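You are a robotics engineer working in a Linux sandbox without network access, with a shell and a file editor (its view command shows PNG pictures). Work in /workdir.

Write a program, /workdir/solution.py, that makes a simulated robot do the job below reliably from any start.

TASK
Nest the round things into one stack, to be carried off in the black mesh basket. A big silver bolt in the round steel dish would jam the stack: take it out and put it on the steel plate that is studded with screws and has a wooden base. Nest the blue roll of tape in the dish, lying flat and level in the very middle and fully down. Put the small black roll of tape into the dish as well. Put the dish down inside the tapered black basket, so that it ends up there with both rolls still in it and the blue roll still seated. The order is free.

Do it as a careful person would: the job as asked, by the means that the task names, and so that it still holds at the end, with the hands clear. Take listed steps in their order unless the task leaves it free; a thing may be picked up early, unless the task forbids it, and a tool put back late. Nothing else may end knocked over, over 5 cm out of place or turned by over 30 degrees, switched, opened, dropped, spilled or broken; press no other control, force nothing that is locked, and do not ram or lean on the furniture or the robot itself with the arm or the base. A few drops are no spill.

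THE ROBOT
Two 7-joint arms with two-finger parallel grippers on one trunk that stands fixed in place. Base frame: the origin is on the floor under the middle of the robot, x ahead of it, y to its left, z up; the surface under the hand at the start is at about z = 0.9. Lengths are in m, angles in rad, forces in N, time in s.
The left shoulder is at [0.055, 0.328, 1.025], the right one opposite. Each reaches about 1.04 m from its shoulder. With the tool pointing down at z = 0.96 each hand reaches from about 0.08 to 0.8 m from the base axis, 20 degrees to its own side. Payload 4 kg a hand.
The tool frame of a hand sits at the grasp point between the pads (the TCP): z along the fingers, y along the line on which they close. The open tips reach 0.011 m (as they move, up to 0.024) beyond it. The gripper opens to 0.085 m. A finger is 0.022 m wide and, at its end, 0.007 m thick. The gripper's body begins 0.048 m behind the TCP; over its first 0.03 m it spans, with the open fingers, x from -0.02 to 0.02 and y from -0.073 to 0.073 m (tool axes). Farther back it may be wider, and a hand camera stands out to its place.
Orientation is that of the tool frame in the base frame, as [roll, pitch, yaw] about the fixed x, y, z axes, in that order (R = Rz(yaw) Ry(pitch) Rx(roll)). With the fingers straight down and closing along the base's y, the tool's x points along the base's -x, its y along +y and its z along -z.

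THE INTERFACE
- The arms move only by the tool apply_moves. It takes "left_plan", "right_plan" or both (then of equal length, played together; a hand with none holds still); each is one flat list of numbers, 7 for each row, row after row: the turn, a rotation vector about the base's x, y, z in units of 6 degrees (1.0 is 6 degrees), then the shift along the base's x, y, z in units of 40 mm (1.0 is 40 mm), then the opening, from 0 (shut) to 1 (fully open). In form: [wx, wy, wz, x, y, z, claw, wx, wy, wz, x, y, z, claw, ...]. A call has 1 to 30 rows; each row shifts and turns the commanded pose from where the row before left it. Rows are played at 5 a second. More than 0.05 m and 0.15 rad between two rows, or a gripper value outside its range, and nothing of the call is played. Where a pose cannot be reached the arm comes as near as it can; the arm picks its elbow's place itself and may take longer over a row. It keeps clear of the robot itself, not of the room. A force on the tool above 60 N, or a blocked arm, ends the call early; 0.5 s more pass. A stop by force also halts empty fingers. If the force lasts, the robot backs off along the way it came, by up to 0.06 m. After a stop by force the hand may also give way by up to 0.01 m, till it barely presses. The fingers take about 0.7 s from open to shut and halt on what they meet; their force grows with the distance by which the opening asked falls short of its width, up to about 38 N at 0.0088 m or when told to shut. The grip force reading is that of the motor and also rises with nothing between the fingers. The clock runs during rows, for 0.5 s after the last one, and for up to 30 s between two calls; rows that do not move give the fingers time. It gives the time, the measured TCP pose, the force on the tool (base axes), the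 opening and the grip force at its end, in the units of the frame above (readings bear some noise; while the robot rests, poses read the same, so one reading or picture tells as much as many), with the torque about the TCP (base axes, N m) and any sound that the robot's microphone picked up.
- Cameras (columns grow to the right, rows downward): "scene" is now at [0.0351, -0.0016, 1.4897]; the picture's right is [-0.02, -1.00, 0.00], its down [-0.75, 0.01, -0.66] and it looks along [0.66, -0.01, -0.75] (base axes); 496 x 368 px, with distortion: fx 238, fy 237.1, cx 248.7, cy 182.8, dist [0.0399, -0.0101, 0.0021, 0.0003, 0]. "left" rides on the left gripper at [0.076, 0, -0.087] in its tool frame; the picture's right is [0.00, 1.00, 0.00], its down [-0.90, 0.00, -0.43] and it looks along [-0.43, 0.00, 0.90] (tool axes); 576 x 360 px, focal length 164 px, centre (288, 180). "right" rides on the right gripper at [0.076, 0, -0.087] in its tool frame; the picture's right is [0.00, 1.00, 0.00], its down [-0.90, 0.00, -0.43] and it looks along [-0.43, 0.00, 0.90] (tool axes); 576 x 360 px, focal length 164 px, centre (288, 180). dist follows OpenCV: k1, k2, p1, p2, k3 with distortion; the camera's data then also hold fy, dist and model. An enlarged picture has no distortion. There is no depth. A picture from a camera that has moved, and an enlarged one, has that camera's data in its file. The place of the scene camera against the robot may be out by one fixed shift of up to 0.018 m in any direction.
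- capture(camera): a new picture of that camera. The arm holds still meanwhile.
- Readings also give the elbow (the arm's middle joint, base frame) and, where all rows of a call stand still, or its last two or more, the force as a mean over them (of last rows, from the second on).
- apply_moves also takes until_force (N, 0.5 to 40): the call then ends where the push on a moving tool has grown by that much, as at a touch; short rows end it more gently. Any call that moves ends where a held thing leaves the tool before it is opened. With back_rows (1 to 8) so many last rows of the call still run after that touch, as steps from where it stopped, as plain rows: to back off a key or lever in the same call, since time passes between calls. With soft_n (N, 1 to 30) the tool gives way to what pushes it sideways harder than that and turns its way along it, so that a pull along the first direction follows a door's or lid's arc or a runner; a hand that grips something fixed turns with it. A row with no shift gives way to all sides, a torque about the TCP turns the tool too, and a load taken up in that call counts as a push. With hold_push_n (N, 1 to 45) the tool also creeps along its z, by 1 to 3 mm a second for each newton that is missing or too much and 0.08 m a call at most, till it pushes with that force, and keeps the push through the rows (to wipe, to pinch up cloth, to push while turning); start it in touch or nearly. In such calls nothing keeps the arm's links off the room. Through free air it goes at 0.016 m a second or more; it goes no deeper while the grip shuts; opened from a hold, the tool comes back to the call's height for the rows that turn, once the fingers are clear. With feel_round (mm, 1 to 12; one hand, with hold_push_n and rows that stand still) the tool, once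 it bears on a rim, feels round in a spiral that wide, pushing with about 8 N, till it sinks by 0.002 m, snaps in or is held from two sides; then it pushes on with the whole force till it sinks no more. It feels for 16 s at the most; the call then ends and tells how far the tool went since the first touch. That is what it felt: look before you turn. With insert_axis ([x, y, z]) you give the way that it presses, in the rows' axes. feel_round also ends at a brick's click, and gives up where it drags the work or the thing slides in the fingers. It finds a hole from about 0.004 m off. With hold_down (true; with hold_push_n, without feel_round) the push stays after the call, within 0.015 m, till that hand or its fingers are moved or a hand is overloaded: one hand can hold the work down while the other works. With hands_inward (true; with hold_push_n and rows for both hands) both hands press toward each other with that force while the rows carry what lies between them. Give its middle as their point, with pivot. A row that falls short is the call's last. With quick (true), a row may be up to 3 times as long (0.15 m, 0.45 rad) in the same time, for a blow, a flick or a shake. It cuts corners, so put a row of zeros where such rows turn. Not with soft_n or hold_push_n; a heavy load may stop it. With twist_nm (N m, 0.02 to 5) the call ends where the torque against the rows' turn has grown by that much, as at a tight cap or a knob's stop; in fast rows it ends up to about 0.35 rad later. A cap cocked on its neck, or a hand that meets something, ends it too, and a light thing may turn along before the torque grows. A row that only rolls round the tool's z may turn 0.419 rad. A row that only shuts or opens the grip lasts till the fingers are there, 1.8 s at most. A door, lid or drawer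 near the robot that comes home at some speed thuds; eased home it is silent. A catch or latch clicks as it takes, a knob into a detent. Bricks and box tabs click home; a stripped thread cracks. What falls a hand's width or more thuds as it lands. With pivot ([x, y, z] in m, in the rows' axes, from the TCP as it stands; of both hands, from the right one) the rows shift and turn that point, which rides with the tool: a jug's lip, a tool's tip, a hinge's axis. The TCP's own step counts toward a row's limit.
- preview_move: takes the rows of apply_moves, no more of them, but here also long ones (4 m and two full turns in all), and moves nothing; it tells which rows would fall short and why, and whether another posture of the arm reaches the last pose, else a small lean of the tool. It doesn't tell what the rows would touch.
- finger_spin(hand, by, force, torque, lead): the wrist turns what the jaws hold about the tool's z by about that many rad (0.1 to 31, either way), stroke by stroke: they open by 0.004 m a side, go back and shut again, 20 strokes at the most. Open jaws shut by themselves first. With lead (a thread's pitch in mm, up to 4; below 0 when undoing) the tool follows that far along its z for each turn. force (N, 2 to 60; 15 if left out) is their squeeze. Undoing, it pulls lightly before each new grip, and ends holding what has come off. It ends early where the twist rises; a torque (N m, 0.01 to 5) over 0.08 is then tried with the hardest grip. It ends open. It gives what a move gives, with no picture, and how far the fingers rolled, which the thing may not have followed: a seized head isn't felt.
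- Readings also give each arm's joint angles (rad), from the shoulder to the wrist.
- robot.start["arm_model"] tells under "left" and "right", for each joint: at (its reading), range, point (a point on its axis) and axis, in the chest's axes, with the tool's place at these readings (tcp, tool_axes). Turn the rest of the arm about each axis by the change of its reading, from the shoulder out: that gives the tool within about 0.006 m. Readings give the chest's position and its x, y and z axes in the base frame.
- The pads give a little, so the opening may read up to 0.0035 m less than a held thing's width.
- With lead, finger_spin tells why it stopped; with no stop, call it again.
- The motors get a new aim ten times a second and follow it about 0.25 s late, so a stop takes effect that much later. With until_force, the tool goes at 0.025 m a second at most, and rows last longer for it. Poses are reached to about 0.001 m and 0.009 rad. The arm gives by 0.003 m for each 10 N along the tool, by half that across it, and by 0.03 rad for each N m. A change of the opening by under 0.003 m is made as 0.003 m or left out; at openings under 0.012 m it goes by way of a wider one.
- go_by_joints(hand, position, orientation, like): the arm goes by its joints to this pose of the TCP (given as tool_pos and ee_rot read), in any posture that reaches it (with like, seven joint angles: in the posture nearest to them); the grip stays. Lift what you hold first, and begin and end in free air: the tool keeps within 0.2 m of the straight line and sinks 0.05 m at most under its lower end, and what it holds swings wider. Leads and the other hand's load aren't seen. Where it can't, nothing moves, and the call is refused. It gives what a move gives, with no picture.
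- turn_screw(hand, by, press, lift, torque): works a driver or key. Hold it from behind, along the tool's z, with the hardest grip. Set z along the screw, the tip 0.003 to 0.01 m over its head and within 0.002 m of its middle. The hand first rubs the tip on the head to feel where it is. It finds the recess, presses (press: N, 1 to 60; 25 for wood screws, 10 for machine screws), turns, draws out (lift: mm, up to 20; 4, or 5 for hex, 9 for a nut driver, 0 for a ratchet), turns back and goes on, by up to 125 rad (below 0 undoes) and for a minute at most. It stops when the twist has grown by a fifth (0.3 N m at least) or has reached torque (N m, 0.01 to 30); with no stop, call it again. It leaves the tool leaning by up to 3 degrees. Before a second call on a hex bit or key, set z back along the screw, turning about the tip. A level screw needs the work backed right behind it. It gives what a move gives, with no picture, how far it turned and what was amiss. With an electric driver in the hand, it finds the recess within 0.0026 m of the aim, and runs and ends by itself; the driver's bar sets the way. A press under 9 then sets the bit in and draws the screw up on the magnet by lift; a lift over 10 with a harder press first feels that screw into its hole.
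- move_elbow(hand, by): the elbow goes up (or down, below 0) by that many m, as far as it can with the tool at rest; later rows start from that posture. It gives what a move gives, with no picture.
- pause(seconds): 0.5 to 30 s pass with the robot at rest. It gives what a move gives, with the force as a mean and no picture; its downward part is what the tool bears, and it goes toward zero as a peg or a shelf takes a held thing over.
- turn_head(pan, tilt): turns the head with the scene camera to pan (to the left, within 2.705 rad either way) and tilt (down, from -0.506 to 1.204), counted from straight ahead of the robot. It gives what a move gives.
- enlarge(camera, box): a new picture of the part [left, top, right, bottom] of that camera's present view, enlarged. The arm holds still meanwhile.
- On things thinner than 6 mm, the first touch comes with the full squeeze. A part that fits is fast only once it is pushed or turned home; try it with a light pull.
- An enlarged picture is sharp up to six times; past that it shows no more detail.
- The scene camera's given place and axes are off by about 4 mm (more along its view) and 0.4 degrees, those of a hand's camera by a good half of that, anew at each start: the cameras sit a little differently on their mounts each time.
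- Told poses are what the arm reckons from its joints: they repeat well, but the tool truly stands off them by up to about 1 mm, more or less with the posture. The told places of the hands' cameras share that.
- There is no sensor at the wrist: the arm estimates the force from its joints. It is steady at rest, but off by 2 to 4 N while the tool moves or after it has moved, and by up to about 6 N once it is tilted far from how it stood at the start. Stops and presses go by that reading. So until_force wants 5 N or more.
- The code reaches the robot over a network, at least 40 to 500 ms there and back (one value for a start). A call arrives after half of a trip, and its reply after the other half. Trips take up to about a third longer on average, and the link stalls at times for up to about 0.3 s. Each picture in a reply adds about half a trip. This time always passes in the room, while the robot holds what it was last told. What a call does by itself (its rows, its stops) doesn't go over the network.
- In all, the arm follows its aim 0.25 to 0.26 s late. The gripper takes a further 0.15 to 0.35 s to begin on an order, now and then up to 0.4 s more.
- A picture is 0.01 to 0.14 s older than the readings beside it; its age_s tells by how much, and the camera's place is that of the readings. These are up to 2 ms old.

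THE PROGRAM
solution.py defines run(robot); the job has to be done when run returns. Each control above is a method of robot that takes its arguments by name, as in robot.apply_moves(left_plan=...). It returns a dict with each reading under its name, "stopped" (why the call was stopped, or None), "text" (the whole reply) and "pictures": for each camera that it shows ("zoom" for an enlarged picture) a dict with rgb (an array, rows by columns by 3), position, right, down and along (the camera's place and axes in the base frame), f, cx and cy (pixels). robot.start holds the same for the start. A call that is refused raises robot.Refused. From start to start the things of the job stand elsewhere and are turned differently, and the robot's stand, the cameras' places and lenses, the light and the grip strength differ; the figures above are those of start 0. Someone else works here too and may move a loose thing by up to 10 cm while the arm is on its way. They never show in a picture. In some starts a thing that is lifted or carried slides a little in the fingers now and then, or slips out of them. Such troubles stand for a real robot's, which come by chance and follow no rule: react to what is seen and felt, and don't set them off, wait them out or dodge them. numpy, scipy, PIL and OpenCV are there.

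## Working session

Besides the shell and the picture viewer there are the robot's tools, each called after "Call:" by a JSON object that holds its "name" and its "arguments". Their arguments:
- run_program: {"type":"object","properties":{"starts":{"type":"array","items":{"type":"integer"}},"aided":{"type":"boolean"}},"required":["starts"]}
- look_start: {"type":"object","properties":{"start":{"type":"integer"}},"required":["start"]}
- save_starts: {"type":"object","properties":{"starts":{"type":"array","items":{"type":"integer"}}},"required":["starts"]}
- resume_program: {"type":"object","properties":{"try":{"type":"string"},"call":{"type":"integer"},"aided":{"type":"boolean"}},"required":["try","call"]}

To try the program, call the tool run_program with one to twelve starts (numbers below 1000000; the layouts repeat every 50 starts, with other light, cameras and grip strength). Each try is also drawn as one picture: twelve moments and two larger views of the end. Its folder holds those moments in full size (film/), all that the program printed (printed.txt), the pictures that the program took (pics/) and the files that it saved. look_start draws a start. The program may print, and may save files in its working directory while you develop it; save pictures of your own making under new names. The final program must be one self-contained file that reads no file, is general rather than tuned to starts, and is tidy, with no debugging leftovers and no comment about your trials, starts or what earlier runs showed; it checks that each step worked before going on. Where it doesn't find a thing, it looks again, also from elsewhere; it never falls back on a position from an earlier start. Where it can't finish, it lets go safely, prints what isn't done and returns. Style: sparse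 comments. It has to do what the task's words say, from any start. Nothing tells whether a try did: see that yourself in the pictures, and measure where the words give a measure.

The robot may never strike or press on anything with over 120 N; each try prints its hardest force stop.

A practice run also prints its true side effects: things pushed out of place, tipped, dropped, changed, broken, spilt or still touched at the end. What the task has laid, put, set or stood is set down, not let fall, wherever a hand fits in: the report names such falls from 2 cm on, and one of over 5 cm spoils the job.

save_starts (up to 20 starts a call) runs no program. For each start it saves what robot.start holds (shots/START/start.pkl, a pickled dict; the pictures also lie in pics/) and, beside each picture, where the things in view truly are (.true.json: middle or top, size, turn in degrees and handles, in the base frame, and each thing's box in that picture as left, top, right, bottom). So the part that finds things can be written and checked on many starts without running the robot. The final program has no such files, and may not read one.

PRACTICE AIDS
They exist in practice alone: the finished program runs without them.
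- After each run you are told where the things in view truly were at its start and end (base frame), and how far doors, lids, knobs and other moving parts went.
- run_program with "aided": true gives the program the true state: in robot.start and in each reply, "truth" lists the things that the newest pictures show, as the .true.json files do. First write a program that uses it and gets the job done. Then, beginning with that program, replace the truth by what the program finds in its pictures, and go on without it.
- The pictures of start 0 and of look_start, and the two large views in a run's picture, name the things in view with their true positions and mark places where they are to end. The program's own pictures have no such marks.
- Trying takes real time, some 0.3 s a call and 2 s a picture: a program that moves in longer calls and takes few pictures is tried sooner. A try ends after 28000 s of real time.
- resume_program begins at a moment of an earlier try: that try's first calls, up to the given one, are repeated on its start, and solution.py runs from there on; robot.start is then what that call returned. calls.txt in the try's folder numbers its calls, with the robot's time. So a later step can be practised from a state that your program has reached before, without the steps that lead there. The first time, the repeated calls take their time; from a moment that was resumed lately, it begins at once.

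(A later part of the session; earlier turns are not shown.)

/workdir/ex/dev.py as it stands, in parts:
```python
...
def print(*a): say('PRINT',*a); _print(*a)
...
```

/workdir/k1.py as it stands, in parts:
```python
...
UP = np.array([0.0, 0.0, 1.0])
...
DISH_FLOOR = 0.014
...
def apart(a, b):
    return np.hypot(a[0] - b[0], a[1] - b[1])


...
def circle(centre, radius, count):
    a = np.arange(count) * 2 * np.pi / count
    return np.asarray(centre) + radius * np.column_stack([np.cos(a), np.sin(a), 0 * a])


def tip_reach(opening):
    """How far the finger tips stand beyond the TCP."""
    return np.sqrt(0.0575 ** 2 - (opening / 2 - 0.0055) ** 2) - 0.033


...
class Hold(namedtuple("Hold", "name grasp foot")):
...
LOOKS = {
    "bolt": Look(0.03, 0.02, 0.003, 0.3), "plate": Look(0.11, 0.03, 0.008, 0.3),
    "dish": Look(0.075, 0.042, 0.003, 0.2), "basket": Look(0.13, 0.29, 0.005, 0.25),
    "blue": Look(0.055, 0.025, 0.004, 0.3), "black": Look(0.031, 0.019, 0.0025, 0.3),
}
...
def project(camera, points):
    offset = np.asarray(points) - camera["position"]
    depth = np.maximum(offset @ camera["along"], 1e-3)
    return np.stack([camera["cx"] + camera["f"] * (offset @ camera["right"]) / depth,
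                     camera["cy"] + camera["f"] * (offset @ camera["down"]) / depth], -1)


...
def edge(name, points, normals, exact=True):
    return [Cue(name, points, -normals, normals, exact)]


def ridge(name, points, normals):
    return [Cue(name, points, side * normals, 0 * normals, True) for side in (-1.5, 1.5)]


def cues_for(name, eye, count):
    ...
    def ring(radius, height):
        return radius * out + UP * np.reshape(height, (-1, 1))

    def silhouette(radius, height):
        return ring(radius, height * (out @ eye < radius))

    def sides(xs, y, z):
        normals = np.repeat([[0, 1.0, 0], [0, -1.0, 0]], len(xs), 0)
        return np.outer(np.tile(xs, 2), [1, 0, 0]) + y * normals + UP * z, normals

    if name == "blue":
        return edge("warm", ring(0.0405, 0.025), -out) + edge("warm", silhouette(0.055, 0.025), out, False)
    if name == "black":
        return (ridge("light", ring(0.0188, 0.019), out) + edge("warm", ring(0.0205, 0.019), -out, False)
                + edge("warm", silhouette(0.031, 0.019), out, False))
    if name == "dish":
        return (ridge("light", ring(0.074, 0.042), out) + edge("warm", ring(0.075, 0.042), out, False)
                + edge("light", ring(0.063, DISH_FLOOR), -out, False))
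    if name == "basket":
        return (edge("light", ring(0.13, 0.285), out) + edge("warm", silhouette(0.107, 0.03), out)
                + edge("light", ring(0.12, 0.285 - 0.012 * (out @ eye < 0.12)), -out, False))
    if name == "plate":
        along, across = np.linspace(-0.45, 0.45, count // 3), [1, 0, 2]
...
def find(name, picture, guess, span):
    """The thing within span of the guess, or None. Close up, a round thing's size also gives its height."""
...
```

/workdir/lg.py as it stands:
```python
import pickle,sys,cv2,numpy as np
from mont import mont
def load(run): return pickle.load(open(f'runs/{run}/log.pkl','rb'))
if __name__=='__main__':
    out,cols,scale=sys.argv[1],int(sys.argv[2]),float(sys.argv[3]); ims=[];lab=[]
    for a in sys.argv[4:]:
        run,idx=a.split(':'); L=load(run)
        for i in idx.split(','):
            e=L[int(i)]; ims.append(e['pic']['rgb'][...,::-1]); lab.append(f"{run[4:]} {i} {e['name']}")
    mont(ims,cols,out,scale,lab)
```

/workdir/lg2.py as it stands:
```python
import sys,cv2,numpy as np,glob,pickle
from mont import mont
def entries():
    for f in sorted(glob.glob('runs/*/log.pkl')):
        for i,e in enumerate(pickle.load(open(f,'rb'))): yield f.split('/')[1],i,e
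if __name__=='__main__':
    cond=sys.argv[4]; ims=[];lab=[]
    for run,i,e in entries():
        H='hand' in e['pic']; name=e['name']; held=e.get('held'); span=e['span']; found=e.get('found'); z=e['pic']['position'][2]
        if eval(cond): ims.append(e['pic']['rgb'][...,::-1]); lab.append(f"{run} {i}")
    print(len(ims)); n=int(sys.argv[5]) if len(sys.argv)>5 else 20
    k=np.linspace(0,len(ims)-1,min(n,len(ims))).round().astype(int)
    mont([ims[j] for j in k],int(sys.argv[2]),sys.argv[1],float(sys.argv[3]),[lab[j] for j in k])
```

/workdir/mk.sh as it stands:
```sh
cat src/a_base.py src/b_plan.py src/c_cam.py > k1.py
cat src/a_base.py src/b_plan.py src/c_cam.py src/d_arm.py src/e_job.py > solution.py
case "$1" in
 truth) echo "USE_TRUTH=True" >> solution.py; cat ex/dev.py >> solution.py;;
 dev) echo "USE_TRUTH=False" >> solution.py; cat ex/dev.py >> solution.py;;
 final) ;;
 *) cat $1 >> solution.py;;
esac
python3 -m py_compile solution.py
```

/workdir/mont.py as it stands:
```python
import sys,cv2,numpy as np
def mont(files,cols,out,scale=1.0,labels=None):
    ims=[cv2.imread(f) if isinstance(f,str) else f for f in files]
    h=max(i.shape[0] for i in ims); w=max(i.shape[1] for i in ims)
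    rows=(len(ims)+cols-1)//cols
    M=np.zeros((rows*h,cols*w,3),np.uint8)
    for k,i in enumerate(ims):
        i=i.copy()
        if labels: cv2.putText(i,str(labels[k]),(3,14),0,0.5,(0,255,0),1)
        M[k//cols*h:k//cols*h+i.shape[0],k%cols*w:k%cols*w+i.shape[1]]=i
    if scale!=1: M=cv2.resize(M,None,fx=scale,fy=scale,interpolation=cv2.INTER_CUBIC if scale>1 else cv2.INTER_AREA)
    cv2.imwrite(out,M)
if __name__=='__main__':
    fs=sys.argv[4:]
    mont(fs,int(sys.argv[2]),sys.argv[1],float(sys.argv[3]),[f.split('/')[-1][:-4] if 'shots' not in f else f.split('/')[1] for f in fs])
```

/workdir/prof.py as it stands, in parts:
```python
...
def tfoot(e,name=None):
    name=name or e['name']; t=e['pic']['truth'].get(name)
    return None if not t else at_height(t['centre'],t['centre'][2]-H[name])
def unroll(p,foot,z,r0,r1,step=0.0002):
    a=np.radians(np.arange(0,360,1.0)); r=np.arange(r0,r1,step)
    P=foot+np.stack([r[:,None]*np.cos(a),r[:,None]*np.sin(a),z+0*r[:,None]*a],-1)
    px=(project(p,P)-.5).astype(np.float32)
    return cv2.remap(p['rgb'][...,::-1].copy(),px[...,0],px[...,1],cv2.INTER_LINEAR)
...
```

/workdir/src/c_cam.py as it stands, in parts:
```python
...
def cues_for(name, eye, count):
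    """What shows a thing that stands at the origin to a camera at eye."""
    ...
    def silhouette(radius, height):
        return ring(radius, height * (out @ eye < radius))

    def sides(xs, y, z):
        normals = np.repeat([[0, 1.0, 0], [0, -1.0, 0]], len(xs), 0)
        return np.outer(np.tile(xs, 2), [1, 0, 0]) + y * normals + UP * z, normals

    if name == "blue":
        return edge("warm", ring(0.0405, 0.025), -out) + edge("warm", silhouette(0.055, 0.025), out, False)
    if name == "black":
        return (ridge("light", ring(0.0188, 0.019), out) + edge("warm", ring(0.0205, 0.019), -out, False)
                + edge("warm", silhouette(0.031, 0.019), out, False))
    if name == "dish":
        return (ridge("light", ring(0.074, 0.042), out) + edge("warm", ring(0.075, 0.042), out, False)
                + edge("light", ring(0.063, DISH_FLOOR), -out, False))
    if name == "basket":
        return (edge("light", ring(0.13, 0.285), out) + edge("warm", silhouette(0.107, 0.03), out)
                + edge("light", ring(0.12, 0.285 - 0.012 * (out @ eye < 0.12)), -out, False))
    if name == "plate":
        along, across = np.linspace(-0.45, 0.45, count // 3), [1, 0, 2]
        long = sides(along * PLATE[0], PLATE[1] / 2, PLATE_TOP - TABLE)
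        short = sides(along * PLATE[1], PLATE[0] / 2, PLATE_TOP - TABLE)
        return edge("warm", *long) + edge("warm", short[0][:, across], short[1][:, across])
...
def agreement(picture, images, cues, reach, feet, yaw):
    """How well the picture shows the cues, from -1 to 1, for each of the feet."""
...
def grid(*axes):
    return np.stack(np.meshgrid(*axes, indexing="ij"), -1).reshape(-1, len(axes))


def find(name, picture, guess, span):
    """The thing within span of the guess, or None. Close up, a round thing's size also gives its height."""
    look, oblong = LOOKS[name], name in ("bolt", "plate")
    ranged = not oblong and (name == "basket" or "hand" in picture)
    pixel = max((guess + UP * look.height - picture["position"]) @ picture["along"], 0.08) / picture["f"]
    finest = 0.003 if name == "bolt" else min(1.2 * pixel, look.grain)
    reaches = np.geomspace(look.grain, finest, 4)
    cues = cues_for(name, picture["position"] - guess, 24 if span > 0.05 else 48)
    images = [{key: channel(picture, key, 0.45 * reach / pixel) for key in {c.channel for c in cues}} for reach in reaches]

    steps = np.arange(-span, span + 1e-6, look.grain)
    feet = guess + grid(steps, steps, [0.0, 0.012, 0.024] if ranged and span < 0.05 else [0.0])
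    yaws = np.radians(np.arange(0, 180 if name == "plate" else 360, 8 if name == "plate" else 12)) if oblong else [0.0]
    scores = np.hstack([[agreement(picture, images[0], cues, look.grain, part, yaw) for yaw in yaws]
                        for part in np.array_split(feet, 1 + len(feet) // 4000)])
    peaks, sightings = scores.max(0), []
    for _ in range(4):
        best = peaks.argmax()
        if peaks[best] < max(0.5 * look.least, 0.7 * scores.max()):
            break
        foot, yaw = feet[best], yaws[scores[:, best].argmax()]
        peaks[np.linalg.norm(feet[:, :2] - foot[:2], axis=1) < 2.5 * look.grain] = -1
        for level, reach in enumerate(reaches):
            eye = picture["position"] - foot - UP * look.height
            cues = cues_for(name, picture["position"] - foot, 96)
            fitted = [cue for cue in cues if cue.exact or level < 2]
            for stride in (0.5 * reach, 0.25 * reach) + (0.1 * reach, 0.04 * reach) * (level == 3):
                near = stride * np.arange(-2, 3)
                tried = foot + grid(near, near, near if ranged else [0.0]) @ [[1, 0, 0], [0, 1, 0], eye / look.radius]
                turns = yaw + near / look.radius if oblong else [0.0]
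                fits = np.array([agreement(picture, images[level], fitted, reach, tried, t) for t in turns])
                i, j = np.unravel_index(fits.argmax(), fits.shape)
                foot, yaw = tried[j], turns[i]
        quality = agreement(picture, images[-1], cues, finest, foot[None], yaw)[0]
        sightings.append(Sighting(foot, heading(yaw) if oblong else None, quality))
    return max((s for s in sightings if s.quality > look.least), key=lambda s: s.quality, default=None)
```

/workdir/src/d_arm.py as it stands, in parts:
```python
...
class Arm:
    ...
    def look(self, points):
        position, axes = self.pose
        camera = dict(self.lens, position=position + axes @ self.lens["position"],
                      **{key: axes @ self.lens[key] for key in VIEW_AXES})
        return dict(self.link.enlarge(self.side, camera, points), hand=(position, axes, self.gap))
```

```bash
cd /workdir && python3 - <<'E'
s=open('src/c_cam.py').read()
s=s.replace('''        return (ridge("light", ring(0.0188, 0.019), out) + edge("warm", ring(0.0205, 0.019), -out, False)
                + edge("warm", silhouette(0.031, 0.019), out, False))''','''        return (edge("light", ring(0.0202, 0.019), -out) + edge("warm", ring(0.0202, 0.019), -out)
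                + edge("light", ring(0.0172, 0.019), out, False) + edge("warm", silhouette(0.031, 0.019), out, False))''')
open('src/c_cam.py','w').write(s)
E
sh mk.sh final; python3 vt.py black H v | head -50; python3 vt.py black 'not H'; cat > vr.py <<'E'
import sys,time,numpy as np,k1
from k1 import *
from lg2 import entries
from prof import tfoot
np.set_printoptions(precision=1,suppress=True,linewidth=200,sign=' ')
for k in LOOKS: LOOKS[k]=LOOKS[k]._replace(least=0.05)
R=[]
for run,i,e in entries():
    if 'hand' not in e['pic'] or e['name']!='dish': continue
    b,d=tfoot(e,'blue'),tfoot(e,'dish')
    if b is None or d is None or apart(b,d)>0.02: continue
    sb=find('blue',e['pic'],b,.012); sd=find('dish',e['pic'],e['guess'],e['span'])
    if not sb or not sd: print(run,i,'none'); continue
    rel=((sb.foot-sd.foot)-(b-d))*1e3; R.append(rel)
    print(run[4:],i,e['held'],'blue',(sb.foot-b)*1e3,round(sb.quality,2),'dish',(sd.foot-d)*1e3,round(sd.quality,2),'rel',rel,e['pic']['truth']['blue']['tilt'],(e['pic']['position']-d)*1e3)
R=np.array(R); print(np.median(R,0),R.std(0))
E
python3 vr.py
```

```text
start1 44 None in [ 1.4 -0.1  9. ] 0.65 
start1 45 None in [ 1.8  0.   7.2] 0.64 
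start1 46 None in [ 2.3 -1.4  3.9] 0.57 
start1 47 None in [ 2.5 -1.7  1.8] 0.53 
start1 49 black in [ 2.2 -2.2  1.2] 0.46 
start1 51 black in [ 2.1 -2.3  0.5] 0.46 
start1 53 None in [ 1.1 -2.4  3. ] 0.55 
start15 55 None in [-1.4  4.5  9.5] 0.33 
start15 56 None in [-0.8  2.2  6.1] 0.33 
start15 61 None in [-1.3  2.9  7.4] 0.4 
start15 62 None in [-1.5  2.   6.6] 0.35 
start15 67 None in [-0.8  2.6  7. ] 0.37 
start15 68 None in [-0.6  2.4  7.2] 0.36 
start15 69 None in [ 1.3 -0.7  7. ] 0.55 
start15 70 None in [ 1.5 -1.3  4.7] 0.52 
start15 73 black in [ 1.9 -1.8  4.3] 0.48 
start15 74 None in [ 1.2 -1.5  5.8] 0.57 
start19 50 None in [-0.3  1.9  3.1] 0.62 
start19 51 None in [-0.1  1.2  2.1] 0.63 
start19 52 None in [ 1.2 -0.1  7.3] 0.54 
start19 53 None in [ 1.1 -0.5  4.7] 0.49 
start19 56 black in [ 1.4  0.4  3.2] 0.47 
start19 57 None in [ 1.2  0.2  5.4] 0.52 
start2 65 None in [-1.  -0.2  8.1] 0.62 
start2 66 None in [-0.5 -0.6  6.7] 0.6 
start2 67 None in [ 0.5 -1.2  5.4] 0.51 
start2 68 None in [ 0.6 -0.7  3.2] 0.46 
start2 71 black in [ 0.8 -1.3  1.5] 0.45 
start2 72 None in [-0.1 -0.8  4.3] 0.51 
start27 46 None in [ 0.6 -3.1  3.4] 0.32 
start27 47 None in [ 1.4 -3.7  2.5] 0.27 
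start27 48 None in [ 4.1 -1.2  2.8] 0.53 
start27 49 None in [ 3.9 -1.4  0.4] 0.5 
start27 52 black in [ 3.4  0.3 -0.7] 0.45 
start27 53 None in [ 3.5 -0.2  1.2] 0.52 
start3 41 None in [-2.2 -2.8 10.4] 0.67 
start3 42 None in [-2.4 -3.1  8.8] 0.65 
start3 43 None in [ 0.3  1.9  3.9] 0.59 
start3 44 None in [ 0.3  1.9  1.8] 0.56 
start3 47 black in [ 1.2  1.6  1.3] 0.48 
start3 48 None in [ 1.1  1.7  2.8] 0.57 
black 41 good q [ 27.3  32.6  51.8  67.4] err mean [ 0.8 -0.2  4.5] sd [ 1.5  1.9  2.8] false [] t 0.04 0.11
black 11 good q [ 40.5  41.6  46.7  50.1] err mean [-16.5   0.8   0.5] sd [ 5.3  7.6  0. ] false [ 5.8  5.6  5.6  5. ] t 0.12 0.14
start1 33 blue blue [ 0.3 -2.3  0.1] 0.57 dish [-0.6 -2.8 -0.6] 0.26 rel [ 0.9  0.4  0.7] 1 [  82.7    0.6  178.8]
start1 35 blue blue [-0.8 -2.2  0.2] 0.57 dish [-0.5 -2.3 -0.5] 0.27 rel [-0.2  0.1  0.8] 1 [  83.9    0.9  179. ]
start1 37 blue blue [-0.9 -2.5 -0.6] 0.56 dish [-0.7 -2.7 -0.9] 0.27 rel [-0.1  0.1  0.3] 1 [  82.8    0.6  178.4]
start1 39 None blue [-0.7 -2.5  1.4] 0.46 dish [-4.5 -2.5 -9.1] 0.12 rel [ 3.8 -0.1 10.5] 0 [ 81.4  -0.7 185.3]
start1 55 None blue [ 0.7 -2.5  2.5] 0.5 dish [ 1.2 -2.6 -5.2] 0.21 rel [-0.4  0.1  7.6] 0 [  58.3   24.4  199.5]
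start0 33 blue blue [ 1.5 -0.3  0.5] 0.45 dish [-0.8  2.8 -4.7] 0.15 rel [ 2.3 -3.1  5.3] 0 [ 81.3 -20.5 147.3]
start0 36 None blue [ 0.2  0.1  1.6] 0.52 dish [-1.   1.8 -6.1] 0.19 rel [ 1.2 -1.7  7.7] 0 [ 77.2 -26.1 185.2]
start0 38 blue blue [-0.   0.4  0.2] 0.44 dish [-2.2  3.2 -4.8] 0.15 rel [ 2.2 -2.7  5. ] 0 [ 80.5 -12.7 146.9]
start0 41 None blue [ 0.6  0.4  1.7] 0.52 dish [-0.8  1.8 -6.1] 0.19 rel [ 1.4 -1.4  7.8] 0 [ 80.1 -12.6 184.4]
start0 43 blue blue [ 0.7  0.9  0.7] 0.46 dish [-1.5  2.4 -5.4] 0.16 rel [ 2.1 -1.5  6.1] 0 [  78.2   21.7  147.1]
start0 46 None blue [ 0.2  0.8  2. ] 0.51 dish [-0.6  1.  -6.5] 0.18 rel [ 0.8 -0.2  8.4] 0 [  77.5   20.5  184.9]
start0 52 None blue [-0.6  0.6  7.9] 0.58 dish [-0.6  1.2  0.3] 0.52 rel [-0.  -0.5  7.7] 0 [ 31.6  -6.8 449.1]
start0 56 blue blue [ 0.8  0.4  0.9] 0.47 dish [-0.6  0.1 -6. ] 0.16 rel [ 1.4  0.2  6.9] 0 [  78.3   18.6  147.3]
start0 59 None blue [ 0.4  1.2  1.9] 0.51 dish [-1.8  1.7 -6. ] 0.17 rel [ 2.3 -0.6  7.9] 0 [  77.2   20.7  184.2]
start0 67 None blue [-0.4  1.2  7.9] 0.58 dish [-0.8  0.8  0.3] 0.54 rel [ 0.3  0.4  7.7] 0 [  19.9    8.8  446.7]
start0 71 blue blue [ 0.8  0.9  0.7] 0.48 dish [-1.5  1.8 -5.7] 0.17 rel [ 2.3 -0.8  6.4] 0 [  78.2   19.4  147.1]
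start0 74 None blue [ 1.1  1.1  2.2] 0.51 dish [-0.8  0.5 -6.3] 0.18 rel [ 1.9  0.6  8.5] 0 [  77.3   21.3  185. ]
start0 82 None blue [-0.3  0.7  7.9] 0.6 dish [-1.   1.   0.4] 0.55 rel [ 0.6 -0.2  7.5] 0 [  21.1    0.7  447.4]
start0 86 blue blue [ 1.1  0.7  0.5] 0.49 dish [-1.6  2.3 -5.8] 0.15 rel [ 2.6 -1.7  6.2] 0 [  77.9   21.4  146.6]
start0 89 None blue [ 1.   0.6  2.1] 0.51 dish [-0.7  1.  -6.4] 0.18 rel [ 1.6 -0.4  8.4] 0 [  78.3   20.7  184.5]
start0 92 blue blue [-0.5  1.4 -0.1] 0.41 dish [-2.5  1.5 13. ] 0.09 rel [  2.1  -0.  -13.1] 0 [  12.4   78.5  146.1]
start0 95 None blue [-0.1  2.   1.9] 0.45 dish [-0.2  0.4 -1.2] 0.37 rel [ 0.1  1.6  3.1] 0 [  16.6   80.5  184. ]
start15 47 blue blue [ 1.2 -2.1  2.9] 0.49 dish [-0.4  0.2 -2.3] 0.14 rel [ 1.6 -2.3  5.2] 0 [  84.1    0.5  148.5]
start15 50 None blue [ 1.6 -2.5  5. ] 0.46 dish [-2.7 -2.5 -6. ] 0.12 rel [ 4.3 -0.  11. ] 0 [ 82.9  -4.1 183.1]
start15 75 None blue [ 1.4 -2.4  5.4] 0.54 dish [ 1.2 -1.7 -2.6] 0.2 rel [ 0.2 -0.7  8. ] 0 [  66.6    7.7  199.9]
start19 42 blue blue [ 0.8 -0.2  3.1] 0.4 dish [-1.6  1.9 -1.5] 0.15 rel [ 2.5 -2.1  4.6] 0 [  84.4    2.5  152.1]
start19 45 None blue [ 0.6 -0.4  5.2] 0.51 dish [-0.9  0.8 -2.7] 0.21 rel [ 1.5 -1.2  7.9] 0 [  84.4    2.2  196.4]
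start19 58 None blue [ 1.2 -0.3  4.7] 0.55 dish [ 0.7  0.1 -3.1] 0.2 rel [ 0.5 -0.5  7.8] 0 [  58.6   28.3  198.9]
start2 57 blue blue [ 0.1  0.7  1.7] 0.46 dish [-2.   3.3 -3. ] 0.14 rel [ 2.1 -2.6  4.6] 0 [ 81.7 -21.5 147.7]
start2 60 None blue [ 0.2  1.2  3.6] 0.51 dish [-1.7  3.7 -3.6] 0.2 rel [ 1.9 -2.5  7.2] 0 [ 80.2 -24.3 184. ]
start2 73 None blue [-0.1 -0.8  3.4] 0.56 dish [-0.3 -0.3 -4.9] 0.22 rel [ 0.2 -0.6  8.2] 0 [ 65.8  -4.5 200.2]
start27 33 blue blue [ 2.8 -2.3 -0.1] 0.5 dish [ 0.9 -2.6 -6.8] 0.16 rel [ 1.8  0.4  6.7] 0 [ 84.   -4.3 148.7]
start27 36 None blue [ 2.2 -2.8  0.3] 0.49 dish [ 1.1 -1.9 -7.4] 0.19 rel [ 1.1 -0.9  7.7] 0 [ 82.3  -8.9 186.2]
start27 38 blue blue [ 3.  -2.  -0.9] 0.43 dish [ 0.2 -1.2 -6.9] 0.14 rel [ 2.8 -0.7  6. ] 0 [ 84.6  -2.3 146.3]
start27 41 None blue [ 1.9 -3.   0.3] 0.48 dish [ 0.8 -1.  -7.3] 0.19 rel [ 1.1 -2.   7.6] 0 [ 83.1  -1.5 185.7]
start27 54 None blue [ 3.4 -0.8  0.5] 0.53 dish [ 4.2 -0.4 -7.7] 0.2 rel [-0.7 -0.4  8.2] 0 [  53.3   27.6  203.9]
start3 33 blue blue [ 1.3  0.6  1.4] 0.45 dish [-0.4  4.3 -3.5] 0.15 rel [ 1.6 -3.7  4.9] 0 [ 78.6 -25.  148.2]
start3 36 None blue [ 1.7  0.7  2. ] 0.43 dish [-0.1  3.7 -4.1] 0.19 rel [ 1.8 -3.   6. ] 0 [ 76.8 -28.7 187. ]
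start3 49 None blue [ 1.2  1.4  2.2] 0.47 dish [ 0.5  1.7 -5.6] 0.19 rel [ 0.6 -0.3  7.8] 0 [  64.9    4.   200.7]
[ 1.5 -0.6  7.5] [ 1.1  1.2  3.9]
```

```bash
cd /workdir && cat > ov.py <<'E'
import sys,numpy as np,cv2
from k1 import *
from lg import load
from prof import tfoot,unroll
from mont import mont
for k in LOOKS: LOOKS[k]=LOOKS[k]._replace(least=0.05)
ims=[]
for a in sys.argv[1:]:
    run,i=a.split(':'); e=load(run)[int(i)]; p=e['pic']
    b=find('blue',p,tfoot(e,'blue'),.012).foot; d=tfoot(e,'dish')+b-tfoot(e,'blue')
    im=cv2.resize((255*(p['rgb'][...,::-1]/255.)**.6).astype(np.uint8),None,fx=1.6,fy=1.6,interpolation=cv2.INTER_CUBIC)
    for q in list(project(p,circle(d+UP*.042,.075,36)))+[project(p,d+UP*.014)]: cv2.circle(im,tuple((q*1.6).astype(int)),1,(0,0,255),-1)
    u=unroll(dict(p,rgb=(255*(p['rgb']/255.)**.6).astype(np.uint8)),d,.042,.066,.080,.0001); u=cv2.resize(u,(im.shape[1],140)); u[::10,:8]=(0,0,255); u[90,::10]=(0,255,0)
    ims.append(np.vstack([im,u]))
mont(ims,2,'v/a.png')
E
python3 ov.py 016_start3:33 016_start2:60 && echo ok
```

```text
ok
```

View /workdir/v/a.png

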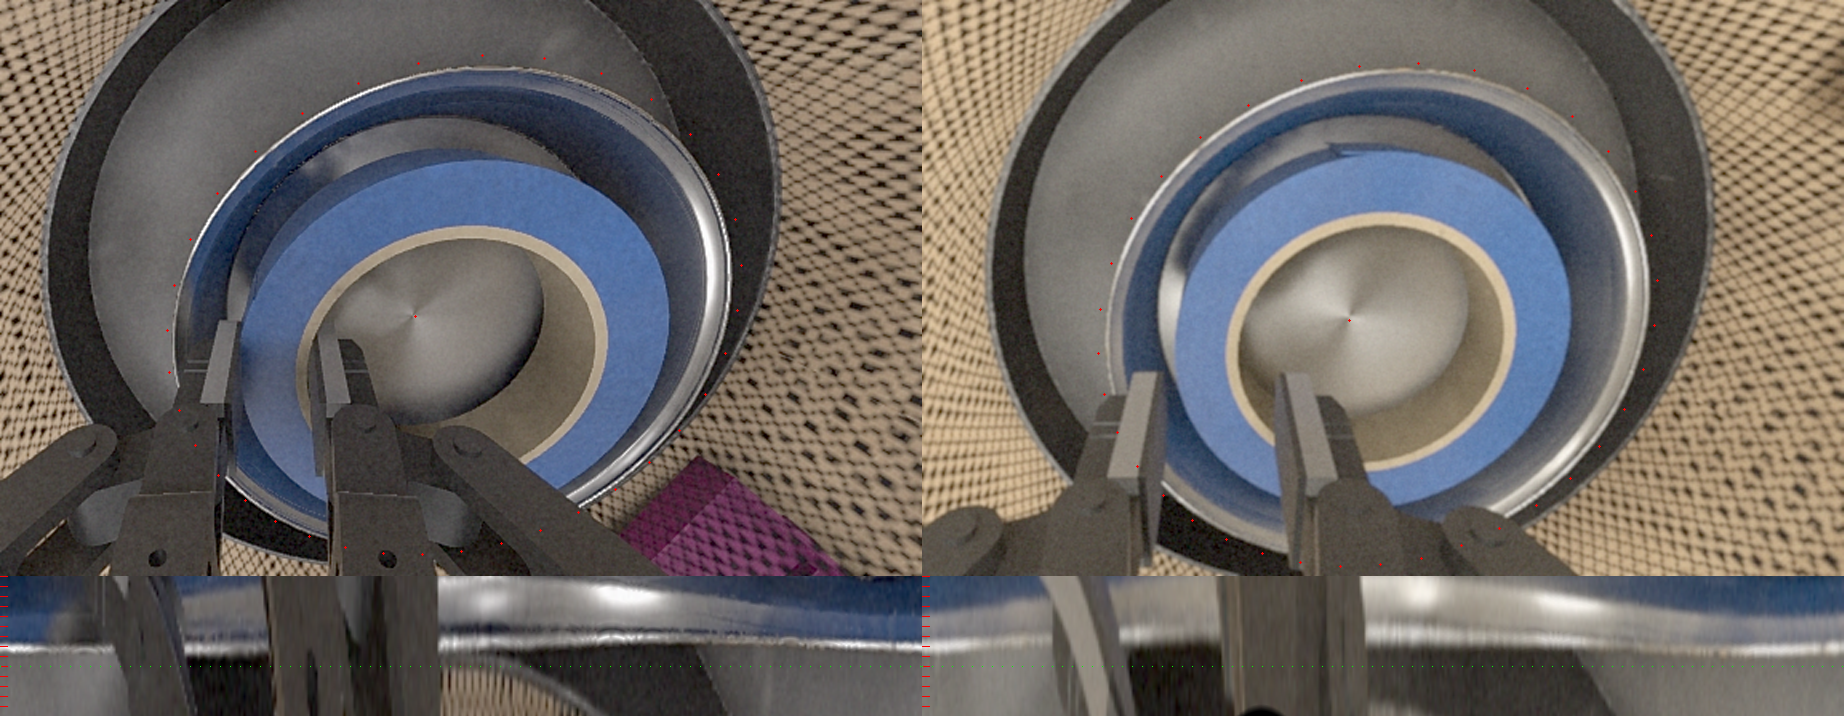

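```bash
cd /workdir && python3 - <<'E'
s=open('src/c_cam.py').read()
s=s.replace("ring(0.0405, 0.025)","ring(0.0414, 0.025)").replace("ring(0.0202, 0.019)","ring(0.0208, 0.019)").replace("ring(0.0172, 0.019)","ring(0.0177, 0.019)")
s=s.replace('''        return (ridge("light", ring(0.074, 0.042), out) + edge("warm", ring(0.075, 0.042), out, False)
                + edge("light", ring(0.063, DISH_FLOOR), -out, False))''','''        return (ridge("light", ring(0.073, 0.042), out) + edge("light", ring(0.0737, 0.042), -out)
                + edge("warm", ring(0.0737, 0.042), out, False) + edge("light", ring(0.063, DISH_FLOOR), -out, False))''')
open('src/c_cam.py','w').write(s)
E
sh mk.sh final; python3 vr.py | cut -c1-125
```

```text
start1 33 blue blue [-1.6 -2.4 -2.2] 0.41 dish [ 0.5 -2.7  1.4] 0.24 rel [-2.1  0.3 -3.6] 1 [  82.7    0.6  178.8]
start1 35 blue blue [-2.6 -2.3 -2. ] 0.4 dish [ 0.6 -2.2  1.3] 0.23 rel [-3.1 -0.1 -3.3] 1 [  83.9    0.9  179. ]
start1 37 blue blue [-2.7 -2.6 -2.8] 0.38 dish [ 0.4 -2.7  0.9] 0.25 rel [-3.1  0.1 -3.7] 1 [  82.8    0.6  178.4]
start1 39 None blue [-2.5 -2.6 -1.7] 0.54 dish [-0.5 -1.  -3.7] 0.16 rel [-2.  -1.6  2. ] 0 [ 81.4  -0.7 185.3]
start1 55 None blue [-0.6 -3.1 -1. ] 0.64 dish [ 1.9 -2.2 -2.9] 0.19 rel [-2.5 -0.9  1.9] 0 [  58.3   24.4  199.5]
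start0 33 blue blue [ 0.3  0.1 -0.6] 0.43 dish [ 0.5  2.5 -3.2] 0.17 rel [-0.2 -2.4  2.6] 0 [ 81.3 -20.5 147.3]
start0 36 None blue [-1.5  0.6 -1.5] 0.55 dish [-0.4  2.4 -2.9] 0.19 rel [-1.1 -1.8  1.4] 0 [ 77.2 -26.1 185.2]
start0 38 blue blue [-1.8  0.6 -2. ] 0.44 dish [-1.1  3.  -3.1] 0.16 rel [-0.7 -2.3  1. ] 0 [ 80.5 -12.7 146.9]
start0 41 None blue [-1.2  0.6 -1.5] 0.54 dish [ 0.3  1.6 -4.1] 0.18 rel [-1.5 -1.   2.6] 0 [ 80.1 -12.6 184.4]
start0 43 blue blue [-1.1  0.4 -1.6] 0.47 dish [ 0.6  1.6 -2.3] 0.15 rel [-1.7 -1.2  0.8] 0 [  78.2   21.7  147.1]
start0 46 None blue [-1.5  0.3 -1.2] 0.55 dish [ 0.4  1.   0.5] 0.33 rel [-2.  -0.7 -1.7] 0 [  77.5   20.5  184.9]
start0 52 None blue [-1.3  0.7 -0.9] 0.66 dish [-0.2  1.1  6. ] 0.56 rel [-1.1 -0.4 -6.9] 0 [ 31.6  -6.8 449.1]
start0 56 blue blue [-0.9 -0.1 -1.3] 0.47 dish [ 0.3  0.9 -2.7] 0.15 rel [-1.3 -1.1  1.4] 0 [  78.3   18.6  147.3]
start0 59 None blue [-1.4  0.6 -1.3] 0.55 dish [ 0.1  0.7  0.5] 0.33 rel [-1.4 -0.1 -1.9] 0 [  77.2   20.7  184.2]
start0 67 None blue [-0.9  1.  -1.2] 0.68 dish [-0.5  0.9  5.8] 0.59 rel [-0.4  0.1 -7. ] 0 [  19.9    8.8  446.7]
start0 71 blue blue [-1.   0.4 -1.5] 0.47 dish [ 0.6  0.8 -2.4] 0.15 rel [-1.6 -0.4  0.9] 0 [  78.2   19.4  147.1]
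start0 74 None blue [-0.7  0.6 -1. ] 0.55 dish [ 0.3  0.5  0.7] 0.33 rel [-1.   0.1 -1.7] 0 [  77.3   21.3  185. ]
start0 82 None blue [-0.8  0.7 -0.8] 0.68 dish [-0.7  1.   6. ] 0.59 rel [-0.2 -0.3 -6.8] 0 [  21.1    0.7  447.4]
start0 86 blue blue [-0.7  0.2 -1.7] 0.47 dish [ 0.5  1.7 -3.3] 0.15 rel [-1.2 -1.5  1.6] 0 [  77.9   21.4  146.6]
start0 89 None blue [-0.8  0.1 -1.2] 0.55 dish [ 0.4  1.1  0.6] 0.32 rel [-1.2 -1.  -1.8] 0 [  78.3   20.7  184.5]
start0 92 blue blue [-0.7 -0.4 -2.4] 0.46 dish [-0.9  1.8  0. ] 0.36 rel [ 0.2 -2.2 -2.4] 0 [  12.4   78.5  146.1]
start0 95 None blue [-0.4  0.2 -1.4] 0.55 dish [ 0.   1.5  0.7] 0.37 rel [-0.4 -1.3 -2.1] 0 [  16.6   80.5  184. ]
start15 47 blue blue [-0.6 -2.2  0.8] 0.45 dish [ 0.   0.9  0.3] 0.16 rel [-0.6 -3.   0.4] 0 [  84.1    0.5  148.5]
start15 50 None blue [-0.2 -2.5  1.9] 0.55 dish [ 1.2 -0.9 -0.3] 0.17 rel [-1.4 -1.6  2.3] 0 [ 82.9  -4.1 183.1]
start15 75 None blue [-0.1 -2.6  1.9] 0.63 dish [ 2.1 -1.7 -0.2] 0.16 rel [-2.2 -0.9  2.1] 0 [  66.6    7.7  199.9]
start19 42 blue blue [-1.  -0.3  0.7] 0.44 dish [ 0.7  0.4  1.9] 0.2 rel [-1.7 -0.7 -1.2] 0 [  84.4    2.5  152.1]
start19 45 None blue [-1.3 -0.5  1.8] 0.55 dish [ 0.7 -0.3 -0.6] 0.2 rel [-2.  -0.2  2.4] 0 [  84.4    2.2  196.4]
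start19 58 None blue [-0.1 -1.   1.2] 0.63 dish [ 1.2  0.8 -0.6] 0.19 rel [-1.3 -1.7  1.8] 0 [  58.6   28.3  198.9]
start2 57 blue blue [-1.8  1.2 -0.6] 0.45 dish [-1.   2.9 -1.2] 0.17 rel [-0.8 -1.7  0.6] 0 [ 81.7 -21.5 147.7]
start2 60 None blue [-1.5  1.7  0.6] 0.54 dish [-0.5  3.3 -1.4] 0.19 rel [-1.  -1.6  2.1] 0 [ 80.2 -24.3 184. ]
start2 73 None blue [-1.6 -0.8 -0.1] 0.63 dish [ 0.5 -0.3 -0.8] 0.21 rel [-2.  -0.5  0.6] 0 [ 65.8  -4.5 200.2]
start27 33 blue blue [ 1.  -2.2 -2.3] 0.41 dish [ 2.1 -2.6 -5.1] 0.15 rel [-1.2  0.3  2.7] 0 [ 84.   -4.3 148.7]
start27 36 None blue [ 0.4 -2.7 -3. ] 0.55 dish [ 2.5 -2.8 -5.4] 0.18 rel [-2.1  0.1  2.4] 0 [ 82.3  -8.9 186.2]
start27 38 blue blue [ 1.2 -2.1 -3.2] 0.44 dish [ 1.9 -2.3 -4. ] 0.16 rel [-0.7  0.2  0.7] 0 [ 84.6  -2.3 146.3]
start27 41 None blue [ 0.2 -3.  -2.9] 0.55 dish [ 2.4 -2.  -3.6] 0.19 rel [-2.2 -1.1  0.7] 0 [ 83.1  -1.5 185.7]
start27 54 None blue [ 2.3 -1.4 -3.2] 0.62 dish [ 4.9 -0.3 -5.2] 0.18 rel [-2.6 -1.1  2. ] 0 [  53.3   27.6  203.9]
start3 33 blue blue [-0.4  1.1 -0.7] 0.41 dish [ 0.8  3.8 -1.9] 0.2 rel [-1.2 -2.7  1.2] 0 [ 78.6 -25.  148.2]
start3 36 None blue [-0.   1.3 -1.3] 0.52 dish [ 1.   3.3 -2. ] 0.23 rel [-1.  -2.   0.7] 0 [ 76.8 -28.7 187. ]
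start3 49 None blue [-0.3  1.3 -1.4] 0.62 dish [ 0.1  3.4 -2.8] 0.21 rel [-0.4 -2.1  1.4] 0 [  64.9    4.   200.7]
[-1.3 -1.   0.8] [ 0.8  0.9  2.7]
```

```bash
cd /workdir && python3 - <<'E'
s=open('src/c_cam.py').read()
old=s[s.index("        for level, reach in enumerate(reaches):"):s.index("        quality = agreement(")]
new='''        for level, stride, count in ((0, 0.5, 2), (1, 0.8, 3), (2, 0.8, 7), (2, 0.25, 3), (2, 0.07, 3)):
            eye = picture["position"] - foot
            cues = cues_for(name, eye, 72)
            near = stride * reaches[level] * np.arange(-count, count + 1)
            closer = (eye - UP * look.height) / look.radius
            tried = foot + grid(near, near, near if ranged else [0.0]) @ [[1, 0, 0], [0, 1, 0], closer]
            turns = yaw + near / look.radius if oblong else [0.0]
            fitted = [cue for cue in cues if cue.exact or level < 2]
            fits = np.array([agreement(picture, images[level], fitted, reaches[level], tried, t) for t in turns])
            i, j = np.unravel_index(fits.argmax(), fits.shape)
            foot, yaw = tried[j], turns[i]
'''
s=s.replace(old,new).replace("np.geomspace(look.grain, finest, 4)","np.geomspace(look.grain, finest, 3)")
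s=s.replace("ring(0.0414, 0.025)","ring(0.041, 0.025)")
open('src/c_cam.py','w').write(s)
E
sh mk.sh final; python3 vr.py | cut -c1-125
```

```text
start1 33 blue blue [-1.  -2.6 -1.5] 0.51 dish [ 0.6 -2.7  1.3] 0.25 rel [-1.6  0.  -2.7] 1 [  82.7    0.6  178.8]
start1 35 blue blue [-1.7 -2.2 -0.9] 0.51 dish [ 0.6 -2.1  1.6] 0.2 rel [-2.3 -0.  -2.5] 1 [  83.9    0.9  179. ]
start1 37 blue blue [-1.9 -2.6 -1.9] 0.51 dish [ 0.5 -2.6  0.6] 0.25 rel [-2.4  0.  -2.5] 1 [  82.8    0.6  178.4]
start1 39 None blue [-1.7 -2.5  0. ] 0.54 dish [-0.1 -2.3  1.1] 0.33 rel [-1.6 -0.1 -1. ] 0 [ 81.4  -0.7 185.3]
start1 55 None blue [-0.  -2.9  0.4] 0.61 dish [ 1.2 -2.4  1.8] 0.38 rel [-1.3 -0.5 -1.4] 0 [  58.3   24.4  199.5]
start0 33 blue blue [ 0.4 -0.  -0.8] 0.45 dish [ 1.  -0.1 -0.2] 0.32 rel [-0.6  0.1 -0.5] 0 [ 81.3 -20.5 147.3]
start0 36 None blue [-0.7  0.3 -0.1] 0.55 dish [ 0.1 -0.1  0.6] 0.36 rel [-0.8  0.4 -0.8] 0 [ 77.2 -26.1 185.2]
start0 38 blue blue [-1.   0.5 -0.8] 0.46 dish [-0.1  0.5 -0. ] 0.33 rel [-1.  -0.  -0.8] 0 [ 80.5 -12.7 146.9]
start0 41 None blue [-0.3  0.6  0.2] 0.52 dish [ 0.6  0.2  0.7] 0.33 rel [-0.8  0.4 -0.5] 0 [ 80.1 -12.6 184.4]
start0 43 blue blue [-0.3  0.4 -0.8] 0.47 dish [ 0.8  1.1  0.2] 0.33 rel [-1.1 -0.7 -1. ] 0 [  78.2   21.7  147.1]
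start0 46 None blue [-0.8  0.5  0. ] 0.54 dish [ 0.4  1.1  0.7] 0.33 rel [-1.2 -0.6 -0.6] 0 [  77.5   20.5  184.9]
start0 52 None blue [-1.   0.7  3.2] 0.62 dish [-0.2  1.1  6.1] 0.57 rel [-0.8 -0.4 -2.9] 0 [ 31.6  -6.8 449.1]
start0 56 blue blue [-0.2 -0.1 -1. ] 0.48 dish [ 0.5  0.4 -0.1] 0.33 rel [-0.6 -0.5 -0.9] 0 [  78.3   18.6  147.3]
start0 59 None blue [-0.6  1.   0.1] 0.53 dish [ 0.1  0.7  0.5] 0.34 rel [-0.6  0.3 -0.4] 0 [  77.2   20.7  184.2]
start0 67 None blue [-0.7  1.   2.9] 0.64 dish [-0.5  0.9  5.8] 0.59 rel [-0.2  0.1 -3. ] 0 [  19.9    8.8  446.7]
start0 71 blue blue [-0.2  0.7 -0.5] 0.49 dish [ 0.7  0.4 -0. ] 0.32 rel [-0.9  0.2 -0.4] 0 [  78.2   19.4  147.1]
start0 74 None blue [ 0.1  0.8  0.3] 0.53 dish [ 0.3  0.5  0.7] 0.33 rel [-0.2  0.3 -0.4] 0 [  77.3   21.3  185. ]
start0 82 None blue [-0.7  0.7  2.9] 0.66 dish [-0.7  0.9  6.1] 0.59 rel [-0.  -0.3 -3.2] 0 [  21.1    0.7  447.4]
start0 86 blue blue [ 0.1  0.5 -0.8] 0.48 dish [ 0.8  0.9 -0.2] 0.33 rel [-0.6 -0.4 -0.6] 0 [  77.9   21.4  146.6]
start0 89 None blue [-0.1  0.2  0.2] 0.52 dish [ 0.4  1.1  0.7] 0.31 rel [-0.5 -0.9 -0.4] 0 [  78.3   20.7  184.5]
start0 92 blue blue [-0.7  0.5 -1.2] 0.45 dish [-0.9  1.8  0. ] 0.35 rel [ 0.2 -1.3 -1.2] 0 [  12.4   78.5  146.1]
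start0 95 None blue [-0.2  1.   0.2] 0.53 dish [ 0.   1.5  0.7] 0.37 rel [-0.3 -0.4 -0.5] 0 [  16.6   80.5  184. ]
start15 47 blue blue [ 0.2 -2.1  1.5] 0.5 dish [ 1.5 -1.5  3.3] 0.31 rel [-1.3 -0.6 -1.8] 0 [  84.1    0.5  148.5]
start15 50 None blue [ 0.5 -2.8  3.1] 0.54 dish [ 1.8 -2.5  3.9] 0.3 rel [-1.3 -0.2 -0.9] 0 [ 82.9  -4.1 183.1]
start15 75 None blue [ 0.6 -2.5  3.5] 0.62 dish [ 1.7 -2.2  4.5] 0.34 rel [-1.2 -0.3 -1. ] 0 [  66.6    7.7  199.9]
start19 42 blue blue [-0.3 -0.3  1.7] 0.46 dish [ 0.8 -0.4  3.3] 0.32 rel [-1.1  0.1 -1.6] 0 [  84.4    2.5  152.1]
start19 45 None blue [-0.5 -0.5  3.3] 0.54 dish [ 0.8 -0.6  4.2] 0.37 rel [-1.2  0.1 -0.9] 0 [  84.4    2.2  196.4]
start19 58 None blue [ 0.5 -0.6  2.8] 0.62 dish [ 1.4 -0.5  3.8] 0.41 rel [-1.  -0.1 -1. ] 0 [  58.6   28.3  198.9]
start2 57 blue blue [-1.   1.   0.6] 0.46 dish [-0.1  0.3  1.6] 0.36 rel [-0.9  0.7 -1. ] 0 [ 81.7 -21.5 147.7]
start2 60 None blue [-0.8  1.4  1.8] 0.52 dish [ 0.1  0.8  2.2] 0.35 rel [-1.   0.6 -0.3] 0 [ 80.2 -24.3 184. ]
start2 73 None blue [-0.9 -0.8  1.5] 0.6 dish [ 0.1 -1.1  2.2] 0.41 rel [-1.   0.3 -0.7] 0 [ 65.8  -4.5 200.2]
start27 33 blue blue [ 1.6 -2.6 -1.8] 0.45 dish [ 2.1 -3.1 -1. ] 0.33 rel [-0.5  0.4 -0.9] 0 [ 84.   -4.3 148.7]
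start27 36 None blue [ 1.2 -2.9 -1.6] 0.52 dish [ 2.2 -3.3 -0.8] 0.32 rel [-1.   0.4 -0.8] 0 [ 82.3  -8.9 186.2]
start27 38 blue blue [ 2.1 -1.9 -2.2] 0.43 dish [ 1.8 -2.9 -1.4] 0.32 rel [ 0.3  1.  -0.7] 0 [ 84.6  -2.3 146.3]
start27 41 None blue [ 0.9 -3.  -1.5] 0.52 dish [ 2.2 -2.4 -0.7] 0.32 rel [-1.3 -0.6 -0.8] 0 [ 83.1  -1.5 185.7]
start27 54 None blue [ 2.8 -1.1 -1.7] 0.62 dish [ 4.  -0.1 -0.5] 0.4 rel [-1.2 -1.  -1.2] 0 [  53.3   27.6  203.9]
start3 33 blue blue [ 0.   0.8  0.2] 0.45 dish [ 1.3  1.2  1.1] 0.36 rel [-1.2 -0.4 -0.9] 0 [ 78.6 -25.  148.2]
start3 36 None blue [ 0.8  1.1  0.3] 0.57 dish [ 1.4  0.7  1.8] 0.37 rel [-0.6  0.4 -1.5] 0 [ 76.8 -28.7 187. ]
start3 49 None blue [ 0.3  1.3  0.2] 0.65 dish [ 0.8  1.3  1.8] 0.41 rel [-0.4 -0.  -1.6] 0 [  64.9    4.   200.7]
[-1.  -0.  -0.9] [ 0.6  0.5  0.8]
```

```bash
cd /workdir && python3 - <<'E'
s=open('src/c_cam.py').read()
s=s.replace("ring(0.041, 0.025)","ring(0.0411, 0.025)").replace("ring(0.073, 0.042)","ring(0.0741, 0.041)").replace("ring(0.0737, 0.042)","ring(0.0748, 0.041)")
open('src/c_cam.py','w').write(s)
E
sh mk.sh final; python3 vr.py | tail -1; for n in blue black dish basket plate bolt; do python3 vt.py $n H; done; for n in blue black dish basket plate; do python3 vt.py $n 'not H'; done; python3 vt.py basket 'H and held' v;  python3 vt.py bolt 'H' v
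```

```text
[-0.  -0.  -0.2] [ 0.5  0.4  0.7]
blue 104 good q [ 16.8  28.4  55.3  74.3] err mean [-0.1 -0.4  1.3] sd [ 1.   1.4  3.1] false [] t 0.02 0.04
black 41 good q [ 28.8  33.6  57.3  70.8] err mean [-0.  -1.   0.1] sd [ 1.3  1.8  2.5] false [] t 0.05 0.09
dish 62 good q [ 24.1  36.9  42.5  64.7] err mean [ 0.1 -0.6  0.8] sd [ 1.2  1.6  1.7] false [] t 0.05 0.12
basket 45 good q [ 11.8  13.7  25.   32.3] err mean [ 0.2 -0.5  2.4] sd [ 1.4  2.3  5.2] false [ 5.9] t 0.04 0.1
plate 7 good q [ 43.2  45.7  53.4  57.3] err mean [ 0.5 -0.6  0. ] sd [ 2.   1.5  0. ] false [] t 0.04 0.05
bolt 21 good q [ 69.8  71.6  77.1  83.3] err mean [-1.2  1.9  0. ] sd [ 2.1  2.6  0. ] false [] t 0.09 0.12
blue 19 good q [ 47.7  51.8  77.7  80.1] err mean [-10.6   0.1  -2.3] sd [ 8.1  6.   6.6] false [ 12.3  10.3   9.4   8.9   8.1   8.1   7.8   7.4] t 0.03 0.04
black 10 good q [ 27.2  31.7  45.5  50. ] err mean [-16.2   2.1   0.5] sd [ 5.   6.5  0. ] false [ 19.4   5.1   5.    5. ] t 0.11 0.13
dish 19 good q [ 27.5  27.6  31.6  39.9] err mean [-11.   -1.3   0. ] sd [ 3.4  5.3  0. ] false [ 17.9  17.5  17.5  15.8  15.   15.   14.5  14.1] t 0.1 0.12
basket 53 good q [ 42.7  44.7  45.9  48.4] err mean [-19.7   6.7  -2.5] sd [ 6.5  5.8  3.7] false [ 9.8  9.6  9.5  9.3  9.2  9.1  9.1  9.1] t 0.07 0.12
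plate 7 good q [ 59.   60.8  68.1  72.6] err mean [-4.2 -2.7  0. ] sd [ 3.   4.8  0. ] false [] t 0.09 0.1
start1 20 dish in [ 0.7  1.   6.5] 0.19 
start1 31 blue in [-0.4 -2.6  0.7] 0.13 
start1 48 black in [ 0.4 -2.8  1.2] 0.22 
start0 20 dish in [ 1.2  5.9  9.7] 0.13 
start0 31 blue in [ 0.3  5.  -7.9] 0.23 
start15 22 dish in [-0.6 -4.6  0.3] 0.19 
start15 45 blue in [-0.3 -1.7  4.2] 0.16 
start15 71 black in [-0.1 -2.5  4.6] 0.19 
start19 20 dish in [-0.8 -1.   3.6] 0.12 
start19 40 blue in [-0.8 -0.3  2.9] 0.21 
start19 54 black in [ 0.4 -1.   4. ] 0.26 
start2 26 dish in [  1.4   0.4  29.4] 0.16 
start2 55 blue in [-1.6  1.4  1. ] 0.21 
start2 69 black in [-1.2 -1.8  1.3] 0.27 
start27 20 dish in [  5.   5.  15.] 0.16 
start27 31 blue in [ 1.6 -3.4 -0.4] 0.19 
start27 50 black in [ 4.5 -1.3  0.1] 0.23 
start3 20 dish in [-0.9 -1.6 -2.7] 0.18 
start3 31 blue in [-0.1  0.8  2.1] 0.28 
start3 45 black in [ 0.3  0.2  1.6] 0.28 
basket 20 good q [ 11.8  12.7  19.3  28. ] err mean [ 0.5 -0.2  3.9] sd [ 1.7  2.8  7.4] false [] t 0.04 0.06
start1 10 None in [ 1.3 -0.5  0. ] 0.8 177.3
start1 11 None in [ 1.5 -1.6  0. ] 0.76 181.9
start1 13 None in [-0.6  0.2  0. ] 0.74 180.4
start0 10 None in [ 0.8  3.5  0. ] 0.79 176.9
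start0 11 None in [ 0.1  0.2  0. ] 0.77 182.5
start0 13 None in [ 0.5  5.3  0. ] 0.74 180.4
start15 12 None in [ 0.   4.1  0. ] 0.78 176.9
start15 13 None in [-0.8  7.7  0. ] 0.73 177.1
start15 15 None in [-2.   4.8  0. ] 0.78 180.9
start19 10 None in [-0.5  0.9  0. ] 0.83 177.5
start19 11 None in [-0.7 -1.   0. ] 0.8 181.7
start19 13 None in [-2.2 -0.3  0. ] 0.72 179.9
start2 10 None in [ 0.2 -0.4  0. ] 0.78 178.9
start2 11 None in [-1.5 -0.8  0. ] 0.76 183.5
start2 13 None in [-0.6  2.8  0. ] 0.7 181.5
start27 10 None in [-1.9  1.   0. ] 0.81 177.4
start27 11 None in [-1.5 -0.   0. ] 0.8 178.3
start27 13 None in [-0.3  2.   0. ] 0.74 181.9
start3 10 None in [-4.9  1.7  0. ] 0.81 177.3
start3 11 None in [-5.2  6.1  0. ] 0.77 178.1
start3 13 None in [-6.8  4.2  0. ] 0.77 180.6
bolt 21 good q [ 69.8  71.6  77.1  83.3] err mean [-1.2  1.9  0. ] sd [ 2.1  2.6  0. ] false [] t 0.08 0.11
```

```bash
cd /workdir && cat > fg.py <<'E'
import sys,numpy as np,cv2
from k1 import *
from lg import load
from mont import mont
ims=[]
for a in sys.argv[1:]:
    run,i=a.split(':'); e=load(run)[int(i)]; p=e['pic']; pos,axes,gap=p['hand']; K=1.5
    im=cv2.resize((255*(p['rgb'][...,::-1]/255.)**.7).astype(np.uint8),None,fx=K,fy=K,interpolation=cv2.INTER_CUBIC)
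    t=tip_reach(gap)
    for s in (-1,1):
        for x in (-.011,.011):
            for y in (gap/2,gap/2+.007):
                for z in (t,t-.0375):
                    q=project(p,pos+axes@[x,s*y,z]); cv2.circle(im,tuple((q*K).astype(int)),2,(0,0,255) if x>0 else (0,255,0),-1)
    ims.append(im); print(gap)
mont(ims,2,'v/a.png')
E
python3 fg.py 016_start0:2 016_start0:18 016_start0:36 016_start0:11 && echo ok
```

```text
0.085
0.0279
0.0256
0.0304
ok
```

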